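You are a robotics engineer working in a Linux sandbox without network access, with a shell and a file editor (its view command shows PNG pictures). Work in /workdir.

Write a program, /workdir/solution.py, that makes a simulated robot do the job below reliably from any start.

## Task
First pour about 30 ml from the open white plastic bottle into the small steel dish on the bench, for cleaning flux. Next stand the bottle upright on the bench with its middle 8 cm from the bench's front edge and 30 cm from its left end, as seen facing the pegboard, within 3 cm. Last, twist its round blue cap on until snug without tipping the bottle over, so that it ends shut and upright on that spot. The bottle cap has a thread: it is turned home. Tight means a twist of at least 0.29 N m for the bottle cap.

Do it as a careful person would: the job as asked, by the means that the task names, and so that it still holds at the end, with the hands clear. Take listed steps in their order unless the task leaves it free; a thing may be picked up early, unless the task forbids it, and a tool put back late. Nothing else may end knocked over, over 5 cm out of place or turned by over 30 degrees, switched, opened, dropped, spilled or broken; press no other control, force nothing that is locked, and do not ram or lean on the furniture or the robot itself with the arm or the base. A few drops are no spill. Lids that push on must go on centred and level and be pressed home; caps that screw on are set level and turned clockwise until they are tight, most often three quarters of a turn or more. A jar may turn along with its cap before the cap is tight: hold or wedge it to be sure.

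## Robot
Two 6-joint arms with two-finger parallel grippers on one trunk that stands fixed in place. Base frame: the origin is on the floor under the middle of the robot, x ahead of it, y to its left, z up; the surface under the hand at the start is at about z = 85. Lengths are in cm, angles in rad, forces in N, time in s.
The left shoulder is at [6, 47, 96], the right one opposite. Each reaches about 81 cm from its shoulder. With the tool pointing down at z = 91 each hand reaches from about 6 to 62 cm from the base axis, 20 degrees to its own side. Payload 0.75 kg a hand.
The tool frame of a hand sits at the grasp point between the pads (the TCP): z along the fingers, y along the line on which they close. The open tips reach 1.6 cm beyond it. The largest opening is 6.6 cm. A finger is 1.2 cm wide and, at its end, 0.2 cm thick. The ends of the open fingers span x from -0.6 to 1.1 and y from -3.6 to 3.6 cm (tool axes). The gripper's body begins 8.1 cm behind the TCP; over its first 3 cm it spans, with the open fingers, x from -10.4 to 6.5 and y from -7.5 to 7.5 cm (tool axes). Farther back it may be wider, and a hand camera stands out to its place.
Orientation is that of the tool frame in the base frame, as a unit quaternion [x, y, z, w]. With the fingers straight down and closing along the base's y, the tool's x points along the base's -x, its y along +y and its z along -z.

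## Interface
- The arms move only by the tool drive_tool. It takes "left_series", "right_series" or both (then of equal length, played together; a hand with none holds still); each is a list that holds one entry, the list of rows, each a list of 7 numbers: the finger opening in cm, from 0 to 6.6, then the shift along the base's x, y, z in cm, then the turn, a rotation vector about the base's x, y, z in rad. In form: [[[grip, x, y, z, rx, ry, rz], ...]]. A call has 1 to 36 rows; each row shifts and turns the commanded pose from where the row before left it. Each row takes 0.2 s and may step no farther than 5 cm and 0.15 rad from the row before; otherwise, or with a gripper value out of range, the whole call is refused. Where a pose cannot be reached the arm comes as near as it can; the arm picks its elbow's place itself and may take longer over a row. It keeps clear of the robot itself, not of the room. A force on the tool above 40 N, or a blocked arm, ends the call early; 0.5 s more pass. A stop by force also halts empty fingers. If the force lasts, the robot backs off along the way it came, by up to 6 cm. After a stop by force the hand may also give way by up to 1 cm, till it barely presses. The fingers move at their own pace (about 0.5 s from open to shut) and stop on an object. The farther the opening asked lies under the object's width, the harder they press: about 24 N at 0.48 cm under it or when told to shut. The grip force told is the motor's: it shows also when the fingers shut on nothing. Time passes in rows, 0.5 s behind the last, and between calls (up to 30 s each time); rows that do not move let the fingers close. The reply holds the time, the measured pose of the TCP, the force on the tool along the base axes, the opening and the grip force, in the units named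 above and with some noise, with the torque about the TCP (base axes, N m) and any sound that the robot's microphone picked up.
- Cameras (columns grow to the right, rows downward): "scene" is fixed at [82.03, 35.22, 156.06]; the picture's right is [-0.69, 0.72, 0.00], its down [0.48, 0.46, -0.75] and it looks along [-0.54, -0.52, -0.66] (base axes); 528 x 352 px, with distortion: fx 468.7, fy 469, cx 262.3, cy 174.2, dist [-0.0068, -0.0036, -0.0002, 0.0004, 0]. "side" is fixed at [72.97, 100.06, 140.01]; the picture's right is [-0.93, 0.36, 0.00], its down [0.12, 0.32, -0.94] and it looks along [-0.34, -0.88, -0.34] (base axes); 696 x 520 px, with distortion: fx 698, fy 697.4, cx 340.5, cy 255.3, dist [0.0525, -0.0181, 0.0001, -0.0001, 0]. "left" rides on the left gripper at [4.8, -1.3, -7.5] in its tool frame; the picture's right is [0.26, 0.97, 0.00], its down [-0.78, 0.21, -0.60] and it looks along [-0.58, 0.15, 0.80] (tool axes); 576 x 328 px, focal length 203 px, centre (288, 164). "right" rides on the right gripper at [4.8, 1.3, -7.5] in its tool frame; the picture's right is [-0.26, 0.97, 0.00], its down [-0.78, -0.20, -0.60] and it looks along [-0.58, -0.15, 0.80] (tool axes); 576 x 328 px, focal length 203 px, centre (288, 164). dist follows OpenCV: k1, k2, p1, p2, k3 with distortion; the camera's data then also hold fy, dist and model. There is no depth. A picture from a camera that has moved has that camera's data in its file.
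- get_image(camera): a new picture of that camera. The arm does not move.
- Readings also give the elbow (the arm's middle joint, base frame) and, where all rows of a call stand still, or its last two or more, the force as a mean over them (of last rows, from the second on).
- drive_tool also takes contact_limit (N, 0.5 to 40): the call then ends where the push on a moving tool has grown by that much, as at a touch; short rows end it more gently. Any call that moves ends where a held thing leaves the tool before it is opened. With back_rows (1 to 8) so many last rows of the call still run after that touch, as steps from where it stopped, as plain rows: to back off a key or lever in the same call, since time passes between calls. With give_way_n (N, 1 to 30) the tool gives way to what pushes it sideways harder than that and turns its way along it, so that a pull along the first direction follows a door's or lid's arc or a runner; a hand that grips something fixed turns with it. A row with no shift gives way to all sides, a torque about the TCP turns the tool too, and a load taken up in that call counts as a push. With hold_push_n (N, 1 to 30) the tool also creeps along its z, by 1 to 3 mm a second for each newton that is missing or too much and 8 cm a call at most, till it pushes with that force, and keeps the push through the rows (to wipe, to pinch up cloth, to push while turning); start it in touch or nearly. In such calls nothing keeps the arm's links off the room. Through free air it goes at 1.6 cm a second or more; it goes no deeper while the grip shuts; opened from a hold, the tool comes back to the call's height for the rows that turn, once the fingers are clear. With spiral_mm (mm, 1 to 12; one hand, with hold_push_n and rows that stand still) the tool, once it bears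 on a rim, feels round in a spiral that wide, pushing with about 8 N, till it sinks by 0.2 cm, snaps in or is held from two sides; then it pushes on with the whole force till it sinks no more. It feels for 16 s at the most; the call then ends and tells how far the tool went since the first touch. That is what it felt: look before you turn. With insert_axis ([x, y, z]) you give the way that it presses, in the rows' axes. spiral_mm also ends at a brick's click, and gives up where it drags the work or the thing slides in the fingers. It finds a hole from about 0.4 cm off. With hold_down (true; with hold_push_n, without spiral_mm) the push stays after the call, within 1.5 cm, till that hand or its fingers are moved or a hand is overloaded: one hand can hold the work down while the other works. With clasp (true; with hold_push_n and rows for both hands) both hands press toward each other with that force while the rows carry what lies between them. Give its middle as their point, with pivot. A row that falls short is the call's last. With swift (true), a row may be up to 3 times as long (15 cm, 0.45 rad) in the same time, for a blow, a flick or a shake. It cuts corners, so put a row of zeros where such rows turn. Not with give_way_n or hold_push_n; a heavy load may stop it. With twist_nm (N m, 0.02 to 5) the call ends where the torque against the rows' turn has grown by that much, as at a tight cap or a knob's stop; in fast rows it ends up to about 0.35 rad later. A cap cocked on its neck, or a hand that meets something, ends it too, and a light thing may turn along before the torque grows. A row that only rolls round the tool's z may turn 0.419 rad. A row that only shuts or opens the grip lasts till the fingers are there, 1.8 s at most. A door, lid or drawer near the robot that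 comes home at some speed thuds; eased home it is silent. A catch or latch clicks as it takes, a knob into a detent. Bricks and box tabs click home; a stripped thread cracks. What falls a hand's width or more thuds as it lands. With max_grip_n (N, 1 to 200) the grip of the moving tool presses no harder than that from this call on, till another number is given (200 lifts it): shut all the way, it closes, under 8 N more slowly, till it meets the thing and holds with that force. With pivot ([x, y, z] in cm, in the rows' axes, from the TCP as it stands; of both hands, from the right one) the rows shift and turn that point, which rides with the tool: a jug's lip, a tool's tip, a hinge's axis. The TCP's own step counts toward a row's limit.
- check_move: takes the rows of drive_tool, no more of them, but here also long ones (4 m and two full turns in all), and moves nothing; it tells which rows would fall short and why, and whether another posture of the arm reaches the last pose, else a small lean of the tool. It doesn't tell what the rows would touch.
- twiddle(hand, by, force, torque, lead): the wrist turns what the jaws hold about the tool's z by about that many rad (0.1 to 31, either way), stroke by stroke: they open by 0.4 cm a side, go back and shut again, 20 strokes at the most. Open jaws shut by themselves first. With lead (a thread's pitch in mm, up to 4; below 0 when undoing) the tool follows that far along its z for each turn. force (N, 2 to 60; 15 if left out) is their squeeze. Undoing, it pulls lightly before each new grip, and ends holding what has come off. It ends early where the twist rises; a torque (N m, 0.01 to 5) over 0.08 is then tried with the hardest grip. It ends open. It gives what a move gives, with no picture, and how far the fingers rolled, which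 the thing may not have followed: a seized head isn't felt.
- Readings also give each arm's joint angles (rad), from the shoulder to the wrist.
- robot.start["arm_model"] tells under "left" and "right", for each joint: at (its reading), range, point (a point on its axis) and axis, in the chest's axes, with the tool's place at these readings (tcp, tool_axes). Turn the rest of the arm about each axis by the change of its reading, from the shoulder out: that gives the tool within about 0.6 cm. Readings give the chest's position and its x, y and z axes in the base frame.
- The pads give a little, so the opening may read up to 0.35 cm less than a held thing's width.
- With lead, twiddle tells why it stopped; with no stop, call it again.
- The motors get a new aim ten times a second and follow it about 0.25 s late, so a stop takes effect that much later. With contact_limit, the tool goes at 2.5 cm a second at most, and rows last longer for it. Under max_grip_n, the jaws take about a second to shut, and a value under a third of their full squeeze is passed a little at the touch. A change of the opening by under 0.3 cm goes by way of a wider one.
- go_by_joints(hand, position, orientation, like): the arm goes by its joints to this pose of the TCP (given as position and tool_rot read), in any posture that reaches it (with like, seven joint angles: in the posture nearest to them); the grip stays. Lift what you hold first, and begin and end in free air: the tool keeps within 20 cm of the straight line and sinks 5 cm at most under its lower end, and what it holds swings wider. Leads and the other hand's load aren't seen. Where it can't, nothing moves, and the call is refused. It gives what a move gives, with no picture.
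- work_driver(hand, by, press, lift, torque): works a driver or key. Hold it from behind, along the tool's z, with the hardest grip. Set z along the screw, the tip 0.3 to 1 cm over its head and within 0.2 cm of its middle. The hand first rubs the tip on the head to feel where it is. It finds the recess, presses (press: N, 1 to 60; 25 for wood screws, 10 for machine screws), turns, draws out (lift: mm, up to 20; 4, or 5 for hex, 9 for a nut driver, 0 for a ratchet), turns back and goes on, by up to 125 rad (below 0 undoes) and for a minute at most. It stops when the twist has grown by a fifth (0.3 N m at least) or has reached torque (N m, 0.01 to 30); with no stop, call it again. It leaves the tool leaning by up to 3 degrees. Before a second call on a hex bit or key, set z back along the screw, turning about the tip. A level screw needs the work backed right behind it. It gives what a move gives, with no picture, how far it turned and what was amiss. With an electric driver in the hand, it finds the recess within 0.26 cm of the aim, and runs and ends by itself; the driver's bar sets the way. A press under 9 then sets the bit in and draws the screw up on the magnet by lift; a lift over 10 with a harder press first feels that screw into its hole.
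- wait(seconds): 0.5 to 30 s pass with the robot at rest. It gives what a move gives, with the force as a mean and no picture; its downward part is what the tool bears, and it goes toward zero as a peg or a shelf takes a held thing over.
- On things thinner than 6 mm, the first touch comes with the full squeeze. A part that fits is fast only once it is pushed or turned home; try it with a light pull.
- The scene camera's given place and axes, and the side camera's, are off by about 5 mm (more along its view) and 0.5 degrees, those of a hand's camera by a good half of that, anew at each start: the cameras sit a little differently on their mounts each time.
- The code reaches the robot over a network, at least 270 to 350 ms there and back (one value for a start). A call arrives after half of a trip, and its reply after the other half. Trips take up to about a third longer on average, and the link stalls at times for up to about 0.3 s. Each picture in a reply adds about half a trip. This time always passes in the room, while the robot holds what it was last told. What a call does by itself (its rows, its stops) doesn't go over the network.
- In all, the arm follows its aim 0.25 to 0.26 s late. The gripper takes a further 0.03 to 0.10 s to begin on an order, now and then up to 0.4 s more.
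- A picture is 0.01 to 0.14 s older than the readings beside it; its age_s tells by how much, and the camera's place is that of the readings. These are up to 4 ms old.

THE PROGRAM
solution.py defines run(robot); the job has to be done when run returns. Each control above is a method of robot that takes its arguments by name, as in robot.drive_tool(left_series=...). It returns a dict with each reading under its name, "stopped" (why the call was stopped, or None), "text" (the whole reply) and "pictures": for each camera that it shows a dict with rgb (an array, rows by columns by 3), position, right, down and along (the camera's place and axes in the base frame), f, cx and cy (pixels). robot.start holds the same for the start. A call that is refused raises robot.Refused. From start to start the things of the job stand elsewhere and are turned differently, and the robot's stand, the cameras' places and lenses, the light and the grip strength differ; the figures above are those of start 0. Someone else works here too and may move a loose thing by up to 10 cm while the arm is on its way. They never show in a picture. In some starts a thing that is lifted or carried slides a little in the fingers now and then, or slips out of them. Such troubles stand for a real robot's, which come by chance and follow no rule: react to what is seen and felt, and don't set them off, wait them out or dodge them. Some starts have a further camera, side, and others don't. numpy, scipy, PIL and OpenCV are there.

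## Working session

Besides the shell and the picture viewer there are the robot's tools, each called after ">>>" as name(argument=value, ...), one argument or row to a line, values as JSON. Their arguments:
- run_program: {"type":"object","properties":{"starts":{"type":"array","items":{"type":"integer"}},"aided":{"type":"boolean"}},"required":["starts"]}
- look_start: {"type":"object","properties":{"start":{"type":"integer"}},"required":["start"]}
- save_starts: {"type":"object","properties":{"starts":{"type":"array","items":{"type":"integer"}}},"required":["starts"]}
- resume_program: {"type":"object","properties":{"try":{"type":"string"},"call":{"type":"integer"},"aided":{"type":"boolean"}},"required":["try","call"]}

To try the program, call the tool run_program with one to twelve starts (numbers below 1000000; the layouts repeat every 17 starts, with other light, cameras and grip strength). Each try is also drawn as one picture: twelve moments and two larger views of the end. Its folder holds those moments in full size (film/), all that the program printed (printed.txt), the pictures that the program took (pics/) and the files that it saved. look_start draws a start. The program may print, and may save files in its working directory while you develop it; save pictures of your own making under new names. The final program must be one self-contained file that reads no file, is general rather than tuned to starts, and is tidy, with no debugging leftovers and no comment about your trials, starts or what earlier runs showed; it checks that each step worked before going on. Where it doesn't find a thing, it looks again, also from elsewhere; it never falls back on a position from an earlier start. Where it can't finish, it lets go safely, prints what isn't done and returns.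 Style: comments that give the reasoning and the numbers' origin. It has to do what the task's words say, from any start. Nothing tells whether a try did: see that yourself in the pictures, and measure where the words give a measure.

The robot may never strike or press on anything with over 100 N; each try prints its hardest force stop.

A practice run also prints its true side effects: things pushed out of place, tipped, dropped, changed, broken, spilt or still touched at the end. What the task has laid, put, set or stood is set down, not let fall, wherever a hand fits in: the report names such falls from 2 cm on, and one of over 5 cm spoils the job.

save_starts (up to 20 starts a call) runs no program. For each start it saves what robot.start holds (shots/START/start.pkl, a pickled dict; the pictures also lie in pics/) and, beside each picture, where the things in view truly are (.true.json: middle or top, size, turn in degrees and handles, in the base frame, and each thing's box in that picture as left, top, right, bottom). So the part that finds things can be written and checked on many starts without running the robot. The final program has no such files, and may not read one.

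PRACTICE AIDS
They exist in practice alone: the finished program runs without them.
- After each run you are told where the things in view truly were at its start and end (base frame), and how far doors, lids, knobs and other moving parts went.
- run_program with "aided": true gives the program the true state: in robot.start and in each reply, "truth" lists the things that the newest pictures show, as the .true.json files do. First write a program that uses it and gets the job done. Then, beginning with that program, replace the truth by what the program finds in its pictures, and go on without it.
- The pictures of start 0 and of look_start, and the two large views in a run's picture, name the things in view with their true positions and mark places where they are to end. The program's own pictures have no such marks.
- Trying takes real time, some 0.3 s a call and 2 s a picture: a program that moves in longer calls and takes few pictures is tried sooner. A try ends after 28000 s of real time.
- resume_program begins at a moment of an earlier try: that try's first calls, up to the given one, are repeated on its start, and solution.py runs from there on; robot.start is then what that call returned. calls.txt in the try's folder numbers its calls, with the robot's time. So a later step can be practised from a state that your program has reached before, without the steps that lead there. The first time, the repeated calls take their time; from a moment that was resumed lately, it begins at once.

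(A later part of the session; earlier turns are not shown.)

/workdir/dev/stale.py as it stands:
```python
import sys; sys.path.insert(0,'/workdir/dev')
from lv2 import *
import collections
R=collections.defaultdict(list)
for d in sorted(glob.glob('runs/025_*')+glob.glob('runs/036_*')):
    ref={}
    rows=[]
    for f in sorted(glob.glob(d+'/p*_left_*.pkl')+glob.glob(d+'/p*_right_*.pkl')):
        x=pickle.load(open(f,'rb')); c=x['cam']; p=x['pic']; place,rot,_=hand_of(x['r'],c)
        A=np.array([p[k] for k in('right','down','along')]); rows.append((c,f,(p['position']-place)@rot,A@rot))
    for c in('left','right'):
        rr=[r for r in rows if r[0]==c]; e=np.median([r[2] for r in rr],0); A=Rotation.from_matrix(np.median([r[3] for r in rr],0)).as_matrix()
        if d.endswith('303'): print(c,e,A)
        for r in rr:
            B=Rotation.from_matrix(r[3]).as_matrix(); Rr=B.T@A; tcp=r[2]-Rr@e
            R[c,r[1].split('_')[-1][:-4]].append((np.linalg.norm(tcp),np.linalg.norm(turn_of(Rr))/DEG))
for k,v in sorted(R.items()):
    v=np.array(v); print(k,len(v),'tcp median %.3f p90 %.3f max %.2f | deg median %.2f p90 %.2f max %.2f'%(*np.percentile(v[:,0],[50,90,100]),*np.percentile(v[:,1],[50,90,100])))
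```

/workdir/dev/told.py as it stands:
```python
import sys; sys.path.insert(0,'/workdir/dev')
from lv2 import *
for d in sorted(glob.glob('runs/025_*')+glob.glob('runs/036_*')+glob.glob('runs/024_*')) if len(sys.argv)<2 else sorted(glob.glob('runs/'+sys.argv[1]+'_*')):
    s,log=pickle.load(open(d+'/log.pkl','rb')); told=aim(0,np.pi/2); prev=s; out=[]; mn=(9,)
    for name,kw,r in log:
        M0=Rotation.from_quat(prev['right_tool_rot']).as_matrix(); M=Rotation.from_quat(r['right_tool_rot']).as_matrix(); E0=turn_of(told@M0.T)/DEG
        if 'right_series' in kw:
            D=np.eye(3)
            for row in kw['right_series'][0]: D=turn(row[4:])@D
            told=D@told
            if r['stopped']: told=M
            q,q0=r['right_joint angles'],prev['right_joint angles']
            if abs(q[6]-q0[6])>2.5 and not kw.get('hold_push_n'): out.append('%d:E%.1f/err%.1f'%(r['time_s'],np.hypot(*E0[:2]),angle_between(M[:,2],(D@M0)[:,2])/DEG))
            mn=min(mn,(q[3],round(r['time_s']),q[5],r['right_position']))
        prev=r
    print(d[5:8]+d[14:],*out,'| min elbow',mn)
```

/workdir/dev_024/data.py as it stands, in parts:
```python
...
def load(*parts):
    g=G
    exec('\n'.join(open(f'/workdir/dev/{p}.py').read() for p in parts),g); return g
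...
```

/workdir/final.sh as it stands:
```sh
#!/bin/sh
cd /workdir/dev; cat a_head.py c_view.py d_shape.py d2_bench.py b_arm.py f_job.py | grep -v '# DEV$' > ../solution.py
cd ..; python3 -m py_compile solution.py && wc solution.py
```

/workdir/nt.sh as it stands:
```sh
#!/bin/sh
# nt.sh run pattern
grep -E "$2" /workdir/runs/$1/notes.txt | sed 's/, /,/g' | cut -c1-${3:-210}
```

```bash
cd /workdir; python3 dev/told.py 037; python3 dev/stale.py >/dev/null; for s in 320 322 336 337; do echo == $s; ./nt.sh 037_start$s "calibrate| rim | touch |mouth|hold right| in |TROUBLE|bench" 170; done
```

```text
037320 309:E2.1/err3.3 | min elbow (0.527, 316, 1.93, [30.15, -1.45, 106.54])
037322 | min elbow (0.55, 326, 1.908, [30.09, -1.23, 106.3])
037336 306:E2.1/err3.4 | min elbow (0.618, 312, 1.89, [28.92, -1.32, 105.81])
037337 308:E2.0/err3.3 | min elbow (0.593, 312, 1.92, [29.88, -2.12, 106.13])
== 320
275 c165 p60   calibrate [29.46,-9.54,87.21] [-1.08,0.99] [-0.21,-0.23] [-0.02,0.03,-0.27,0.17,0.1,-0.16,-0.1,-0.03,0.06]
290 c177 p61  bench [29.6,-9.64,86.89] -0.22 [2.4,3.3,15.6]
295 c182 p63   hold right [-0.1,0.04,1.89] [0.0,0.01,-1.0] 0.83 slid 0.07 <c [30.0,-10.0,85.8] t0 y-90>
297 c184 p64   hold right [-0.1,0.03,1.89] [0.0,0.01,-1.0] 0.82 slid 0.01 <c [30.1,-10.0,86.9] t0 y-90>
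299 c186 p65   hold right [-0.11,0.02,1.91] [0.0,0.01,-1.0] 0.82 slid 0.03 <c [30.1,-10.0,87.9] t0 y-90>
316 c191 p66   hold right [-0.08,0.03,1.89] [0.0,0.01,-1.0] 0.79 slid 0.03 <c [30.7,-1.4,105.2] t1 y-177>
316 c191 p66  mouth [29.57,-0.24,98.68] [0.77,0.45] 0.72 cap [30.1,-1.55,104.65] <c [30.7,-1.4,105.2] t1 y-177> <b [30.1,-0.2,91.6] t0 y-98>
321 c194 p67   hold right [-0.09,0.02,1.9] [0.01,0.01,-1.0] 0.76 slid 0.01 <c [30.4,-0.2,101.2] t1 y-177>
321 c194 p67  mouth [29.54,-0.11,98.62] [0.4,-0.01] 0.63 cap [29.7,-0.2,100.7] <c [30.4,-0.2,101.2] t1 y-177> <b [30.1,-0.2,91.6] t0 y-98>
336 c203 p67  touch [-0.09,0.03,-0.08] <c [30.2,-0.2,98.8] t1 y-176> <b [30.1,-0.2,91.6] t0 y-98>
336 c204 p68   hold right [-0.11,0.02,1.92] [0.01,0.01,-1.0] 0.68 slid 0.02 <c [30.2,-0.2,98.8] t1 y-176>
336 c204 p68  mouth [29.53,-0.08,98.65] [0.03,0.04] 0.55 cap [29.49,-0.19,98.35] <c [30.2,-0.2,98.8] t1 y-176> <b [30.1,-0.2,91.6] t0 y-98>
336 c204 p68  rim [0.07,0.11,-0.01] dz 0.31 drift [0.07,-0.04,0.0]
355 c216 p68  touch [0.16,0.03,0.92] <c [30.0,-0.2,97.9] t1 y-176> <b [30.1,-0.2,91.7] t1 y-98>
355 c217 p69  in [-0.67,-1.33] 0.75
371 c229 p72   hold right [-0.02,0.04,1.99] [-0.01,0.01,-1.0] 0.76 slid 0.08 <c [30.0,-0.2,98.0] t1 y-174>
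394 c232 p72   ! drive_tool stopped in row 23 (right hand): the torque grew by the amount asked; the commanded pose is now the measured one {}
== 322
293 c183 p66   calibrate [29.8,-9.47,86.73] [-0.05,2.27] [0.23,0.02] [-0.05,0.04,-0.18,-0.15,-0.05,0.33,0.09,0.01,-0.07]
307 c194 p67  bench [29.94,-9.71,86.79] 0.27 [3.6,6.4,15.4]
314 c200 p69   hold right [-0.02,-0.02,1.82] [-0.01,-0.0,-1.0] 0.81 slid 0.06 <c [29.9,-10.1,85.8] t0 y-90>
316 c202 p70   hold right [-0.01,-0.02,1.81] [-0.01,-0.01,-1.0] 0.8 slid 0.01 <c [30.1,-9.9,87.1] t0 y-90>
318 c204 p71   hold right [-0.02,-0.02,1.81] [-0.01,-0.01,-1.0] 0.8 slid 0.01 <c [30.1,-9.9,87.8] t0 y-90>
326 c208 p72   hold right [-0.02,-0.01,1.83] [-0.01,0.0,-1.0] 0.77 slid 0.02 <c [30.3,-1.5,105.1] t1 y-17>
326 c208 p72  mouth [29.66,-0.38,98.49] [-1.34,1.1] 0.71 cap [30.06,-1.25,104.47] <c [30.3,-1.5,105.1] t1 y-17> <b [29.7,-0.7,91.6] t0 y-76>
331 c211 p73   hold right [-0.03,-0.01,1.84] [-0.01,0.01,-1.0] 0.77 slid 0.02 <c [29.9,-0.7,101.0] t1 y-17>
331 c211 p73  mouth [29.39,-0.24,98.41] [-0.09,-0.3] 0.68 cap [29.53,-0.35,100.43] <c [29.9,-0.7,101.0] t1 y-17> <b [29.7,-0.7,91.6] t0 y-76>
346 c220 p73  touch [0.03,0.07,-0.06] <c [29.5,-0.7,98.7] t2 y-17> <b [29.7,-0.7,91.6] t0 y-76>
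346 c221 p74   hold right [-0.06,-0.02,1.87] [-0.01,0.01,-1.0] 0.72 slid 0.04 <c [29.5,-0.7,98.7] t2 y-17>
346 c221 p74  mouth [29.4,-0.22,98.44] [0.15,0.13] 0.58 cap [29.17,-0.38,98.11] <c [29.5,-0.7,98.7] t2 y-17> <b [29.7,-0.7,91.6] t0 y-76>
346 c221 p74  rim [-0.1,0.07,0.01] dz 0.32 drift [-0.07,-0.07,0.0]
363 c232 p74  touch [-0.0,0.03,0.9] <c [29.6,-0.6,97.9] t1 y-18> <b [29.7,-0.7,91.6] t1 y-76>
363 c233 p75  in [0.49,-1.56] 0.74
381 c246 p78   hold right [-0.05,-0.02,1.81] [0.0,0.02,-1.0] 0.75 slid 0.03 <c [29.6,-0.7,97.9] t0 y-18>
403 c249 p78   ! drive_tool stopped in row 21 (right hand): the torque grew by the amount asked; the commanded pose is now the measured one {}
== 336
273 c173 p62   calibrate [29.86,-9.63,86.18] [-4.56,-3.47] [0.37,-0.04] [0.13,-0.0,-0.51,-0.02,0.0,-0.04,-0.09,0.21,0.43]
284 c182 p63  bench [29.91,-9.68,86.89] 0.74 [0.9,1.6,15.4]
291 c188 p65   hold right [0.02,0.08,1.84] [0.0,0.0,-1.0] 0.82 slid 0.09 <c [30.0,-10.0,85.8] t0 y-90>
293 c190 p66   hold right [0.02,0.07,1.84] [0.0,0.01,-1.0] 0.82 slid 0.01 <c [30.2,-9.9,87.0] t0 y-90>
295 c192 p67   hold right [0.01,0.07,1.85] [0.0,0.0,-1.0] 0.82 slid 0.02 <c [30.2,-9.9,87.9] t0 y-90>
312 c197 p68   hold right [0.05,0.07,1.83] [0.01,0.01,-1.0] 0.79 slid 0.03 <c [29.3,-1.5,104.4] t3 y179>
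312 c197 p68  mouth [29.44,0.09,98.5] [-0.22,-0.24] 0.79 cap [28.99,-1.39,103.98] <c [29.3,-1.5,104.4] t3 y179> <b [29.8,-0.2,91.5] t0 y-76>
317 c200 p69   hold right [0.04,0.07,1.83] [0.01,0.01,-1.0] 0.79 slid 0.01 <c [29.8,-0.2,101.0] t1 y178>
317 c200 p69  mouth [29.56,0.04,98.58] [0.01,0.29] 0.71 cap [29.39,0.01,100.59] <c [29.8,-0.2,101.0] t1 y178> <b [29.8,-0.2,91.5] t0 y-76>
331 c210 p69  touch [0.11,-0.02,0.87] <c [29.7,-0.2,97.8] t1 y179> <b [29.7,-0.3,91.5] t1 y-76>
331 c211 p70  in [0.83,-1.1] 0.75
347 c224 p73   hold right [-0.01,0.06,1.85] [0.0,0.01,-1.0] 0.77 slid 0.09 <c [29.7,-0.2,97.8] t0 y179>
369 c227 p73   ! drive_tool stopped in row 21 (right hand): the torque grew by the amount asked; the commanded pose is now the measured one {}
== 337
274 c166 p60   calibrate [29.37,-9.59,86.58] [-1.35,1.12] [0.18,0.06] [-0.02,0.03,-0.26,0.03,-0.02,-0.11,-0.03,0.16,0.34]
287 c176 p61  bench [29.46,-9.83,86.83] 0.38 [2.2,0.6,14.2]
293 c181 p63   hold right [0.08,0.02,1.76] [-0.0,0.0,-1.0] 0.82 slid 0.07 <c [30.0,-10.0,85.8] t0 y-90>
295 c183 p64   hold right [0.07,0.02,1.77] [0.0,0.0,-1.0] 0.81 slid 0.02 <c [30.1,-9.9,86.9] t1 y-90>
296 c185 p65   hold right [0.05,0.02,1.78] [0.0,0.0,-1.0] 0.81 slid 0.04 <c [30.1,-9.8,87.7] t1 y-90>
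314 c190 p66   hold right [0.1,0.02,1.76] [0.0,0.01,-1.0] 0.76 slid 0.03 <c [30.7,-2.0,104.8] t3 y173>
314 c190 p66  mouth [30.1,-0.75,98.61] [-0.71,-0.11] 0.74 cap [30.05,-2.06,104.27] <c [30.7,-2.0,104.8] t3 y173> <b [30.6,-0.8,91.6] t0 y-99>
319 c193 p67   hold right [0.09,0.02,1.76] [0.01,0.01,-1.0] 0.74 slid 0.01 <c [30.9,-0.8,101.2] t2 y173>
319 c193 p67  mouth [29.9,-0.69,98.56] [0.48,-0.01] 0.64 cap [30.11,-0.79,100.63] <c [30.9,-0.8,101.2] t2 y173> <b [30.6,-0.8,91.6] t0 y-99>
333 c201 p67  touch [0.12,-0.02,-0.03] <c [30.4,-0.7,98.8] t2 y174> <b [30.6,-0.8,91.6] t0 y-99>
333 c202 p68   hold right [0.07,0.01,1.78] [0.01,0.01,-1.0] 0.67 slid 0.03 <c [30.4,-0.7,98.8] t2 y174>
333 c202 p68  mouth [29.94,-0.68,98.56] [-0.07,0.05] 0.58 cap [29.65,-0.7,98.24] <c [30.4,-0.7,98.8] t2 y174> <b [30.6,-0.8,91.6] t0 y-99>
333 c202 p68  rim [-0.11,-0.08,0.01] dz 0.32 drift [-0.14,0.03,0.0]
353 c215 p68  touch [0.06,0.07,0.9] <c [30.5,-0.8,97.8] t1 y174> <b [30.6,-0.8,91.6] t1 y-99>
353 c216 p69  in [0.47,-1.6] 0.72
371 c229 p72   hold right [0.03,0.02,1.85] [-0.0,0.02,-1.0] 0.72 slid 0.06 <c [30.6,-0.8,97.9] t0 y176>
394 c232 p72   ! drive_tool stopped in row 23 (right hand): the torque grew by the amount asked; the commanded pose is now the measured one {}
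```

```bash
cd /workdir; for d in runs/02[45]_* runs/03[67]_*; do echo -n "$(basename $d | sed 's/_start/:/') "; grep -E " snug " $d/notes.txt | awk '{printf "%s ", $6}'; echo; done
```

```text
024:101 0.11 0.29 0.41 0.41 0.45 
024:102 0.22 0.35 0.39 0.4 0.48 
024:103 0.09 0.23 0.34 0.43 0.45 
024:104 -0.04 0.18 0.31 0.4 0.43 0.4 0.46 
024:105 
024:106 0.07 0.21 0.35 0.39 0.4 0.41 0.41 
024:107 0.09 0.31 0.4 0.4 0.44 
024:108 0.1 0.34 0.42 0.43 0.47 
024:109 0.05 0.23 0.38 0.41 0.43 0.45 
024:110 0.07 0.21 0.4 0.42 0.43 0.46 
024:111 0.09 0.24 0.43 0.42 0.44 0.45 
024:112 0.1 0.33 0.46 
025:204 0.07 0.33 0.37 0.31 0.29 0.3 0.34 0.35 0.39 0.4 0.37 0.4 
025:205 0.07 0.3 0.42 0.41 0.43 0.26 0.24 0.33 0.34 0.34 0.36 0.44 
025:207 0.12 0.35 0.39 0.42 0.45 
025:210 0.1 0.34 0.39 0.41 0.43 0.49 
025:212 0.06 0.19 0.38 0.38 0.42 0.48 
025:213 0.1 0.35 0.39 0.46 
025:215 0.07 0.31 0.39 0.4 0.39 0.45 
025:216 -0.06 0.11 0.3 0.43 0.48 
025:217 0.12 0.2 0.4 0.42 0.48 
025:218 0.12 0.32 0.41 0.4 0.44 0.47 
025:219 0.09 0.32 0.44 
025:220 0.1 0.31 0.44 0.44 
036:301 0.11 0.3 0.44 
036:303 0.04 0.36 0.49 
037:320 0.08 0.29 0.45 
037:322 0.06 0.22 0.41 0.41 0.43 0.47 
037:336 0.12 0.31 0.38 0.47 
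037:337 0.09 0.33 0.51 
```

```bash
cd /workdir; cat dev/fric.py | head -30; for d in runs/025_* runs/03[67]_*; do echo -n "$(basename $d | sed 's/_start/:/') "; grep -E " roll " $d/notes.txt | awk '{printf "%s/%s ", $5, $7}'; grep -E " snug " $d/notes.txt | awk '{printf "%s ", $NF=="" ? "" : $(NF)}' | tr -d '>'; echo; done
```

```text
import sys,pickle,glob,numpy as np
exec(open('dev/a_head.py').read()+open('dev/b_arm.py').read())
np.set_printoptions(linewidth=200,suppress=True,precision=4)
D=[]
for n,run in enumerate(sorted(glob.glob('runs/007_*'))):
    st,log=pickle.load(open(run+'/log.pkl','rb'))
    class G: 
        class robot: start=st
        last=st
    for hi,h in enumerate(('left','right')):
        A=Arm(G,h); G.last=st; p,R=A.pose; q=A.joints; qc=A.solve(p,R); lead=np.zeros(6)
        for name,kw,r in log:
            if h+'_series' not in kw: continue
            for w in kw[h+'_series'][0]:
                p=p+w[1:4]; R=turn(w[4:])@R; qn=A.solve(p,R)
                if qn is None: continue
                lead=np.clip(lead+(qn-qc)/(DEAD_BAND/2),-1,1); qc=qn
            G.last=r; q=A.joints; t,Rr,P,Ax=A.chain(q)
            tq=lambda j,pt:np.cross(pt-P[j],-UP)@Ax[j]
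            com=t-Rr[:,2]*11
            D.append((2*n+hi,qc-q,lead.copy(),[[tq(j,P[2]),tq(j,P[4]),tq(j,com),tq(j,com-Rr[:,0]*5)-tq(j,com)] for j in range(6)]))
ids=np.array([d[0] for d in D]); Y=np.array([d[1] for d in D]); Ld=np.array([d[2] for d in D]); T=np.array([d[3] for d in D])
for j in range(6):
    cols={1:[0,1,2],2:[1,2],3:[2,3],4:[2,3],0:[],5:[3]}[j]
    X=np.column_stack([Ld[:,j],Ld[:,j]*np.abs(T[:,j,2])/30,T[:,j,cols],np.eye(ids.max()+1)[ids]])
    c=np.linalg.lstsq(X,Y[:,j],rcond=None)[0]; print(j,c[:2+len(cols)]*1000,'rms',np.std(X@c-Y[:,j])*1000,'raw',np.std(Y[:,j])*1000)
025:204 False/0.05 False/0.07 True/-0.04 y67 y67 y66 y66 y66 y66 y66 y66 y66 y66 y66 y65 
025:205 False/0.06 False/0.06 True/-0.13 y79 y79 y79 y78 y77 y75 y74 y74 y73 y72 y71 y71 
025:207 False/0.03 False/0.08 True/-0.05 y72 y72 y72 y71 y70 
025:210 False/0.08 False/0.05 True/-0.06 y39 y39 y38 y37 y37 y36 
025:212 False/0.04 False/0.07 True/-0.19 y78 y78 y77 y76 y75 y74 
025:213 False/0.04 False/0.04 True/-0.04 y24 y24 y23 y22 
025:215 False/0.07 False/0.06 True/-0.14 y81 y81 y81 y80 y79 y78 
025:216 False/0.08 False/0.06 True/-0.22 y-102 y-103 y-103 y-104 y-104 
025:217 False/0.08 False/0.11 True/-0.13 y20 y20 y19 y19 y18 
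025:218 False/0.05 False/0.1 True/-0.04 y-61 y-61 y-62 y-63 y-64 y-65 
025:219 False/0.1 False/0.08 True/-0.06 y84 y83 y83 
025:220 False/0.05 False/0.12 True/-0.06 y86 y86 y85 y84 
036:301 False/0.07 False/0.05 True/-0.06 y-96 y-97 y-97 
036:303 False/0.09 False/0.08 True/-0.05 y-82 y-83 y-83 
037:320 False/0.06 False/0.11 True/-0.04 y-73 y-73 y-74 
037:322 False/0.07 False/0.05 True/-0.15 y87 y87 y87 y86 y85 y84 
037:336 False/0.05 False/0.09 True/-0.04 y-76 y-77 y-77 y-78 
037:337 False/0.04 False/0.12 True/0.02 y-84 y-84 y-84 
```

```bash
cd /workdir; cat > dev/tw.py <<'E'
import sys; sys.path.insert(0,'/workdir/dev')
from lv2 import *
for d in sorted(glob.glob('runs/025_*')+glob.glob('runs/037_*')):
    s,log=pickle.load(open(d+'/log.pkl','rb')); prev=s; pos=[];neg=[]
    for name,kw,r in log:
        if 'right_series' in kw and not kw.get('hold_push_n'):
            dq=r['right_joint angles'][6]-prev['right_joint angles'][6]; M=Rotation.from_quat(r['right_tool_rot']).as_matrix()
            t=-np.array(r['right_wrist_torque'])@M[:,2]
            if dq>.3: pos.append(round(t,2))
            if dq<-.3: neg.append(round(t,2))
        prev=r
    print(d[5:],'+',*pos,' -',*neg)
E
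python3 dev/tw.py
```

```text
025_start204 + -0.06 0.06 0.06  - -0.0 -0.03 -0.06 -0.03 -0.06 -0.05 -0.04
025_start205 + 0.03 0.01  - 0.02 -0.01 -0.04 0.01 -0.05 -0.01
025_start207 + -0.02 0.04 0.04  - -0.04 -0.01 -0.08 0.02 -0.02 -0.02 -0.02 -0.01
025_start210 + -0.01 0.05  - -0.04 -0.05 -0.04 0.03 -0.03 -0.04
025_start212 + 0.03 0.06 0.04  - -0.02 -0.08 -0.08 -0.07 -0.03 -0.02 -0.02
025_start213 + -0.08 -0.0  - -0.07 -0.04 -0.06 -0.02 -0.04 -0.05
025_start215 + 0.04 -0.02  - 0.01 -0.04 -0.02 -0.04 -0.06 -0.02
025_start216 + -0.0 0.05 0.03 0.02  - -0.06 -0.05 -0.03 -0.02 -0.03 -0.03 0.0
025_start217 + -0.03 -0.0  - -0.03 0.02 -0.06 -0.0 -0.01 -0.09 -0.05
025_start218 + 0.09 0.07 0.04 0.03  - -0.07 -0.03 -0.06 -0.06 -0.01 0.02 -0.01
025_start219 + 0.04 0.02  - -0.0 -0.06 -0.03 0.02 -0.04 0.02
025_start220 + -0.0 0.05 0.04  - -0.07 -0.02 -0.09 -0.02 -0.02 -0.01 -0.04 -0.08
037_start320 + 0.03 0.06 -0.0 -0.0  - -0.03 -0.01 -0.03 -0.01 0.01 -0.04 0.0
037_start322 + 0.01 0.03  - -0.01 -0.02 -0.05 -0.04 -0.07 -0.03 -0.09
037_start336 + 0.02 0.04 0.03 0.07 0.04  - -0.04 0.01 -0.03 -0.02 -0.03 -0.08 0.01 -0.02
037_start337 + 0.01 0.03 0.01 -0.0  - -0.02 -0.02 0.01 -0.01 -0.07 -0.06 0.0
```

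```bash
cd /workdir; ./final.sh; grep -n "DEV\|note(\|\.tag\|truth\|open(" solution.py; python3 - <<'E'
import ast,re,collections
src=open('/workdir/solution.py').read(); t=ast.parse(src)
names=[n.name for n in ast.walk(t) if isinstance(n,(ast.FunctionDef,ast.ClassDef))]+[x.id for n in t.body if isinstance(n,ast.Assign) for tt in n.targets for x in ast.walk(tt) if isinstance(x,ast.Name)]
print([n for n in names if len(re.findall(r'\b'+n+r'\b',src))<2]); print(max(map(len,src.splitlines())))
E
cp solution.py dev/final_038.txt
```

```text
 1527 10102 79085 solution.py
[]
131
```

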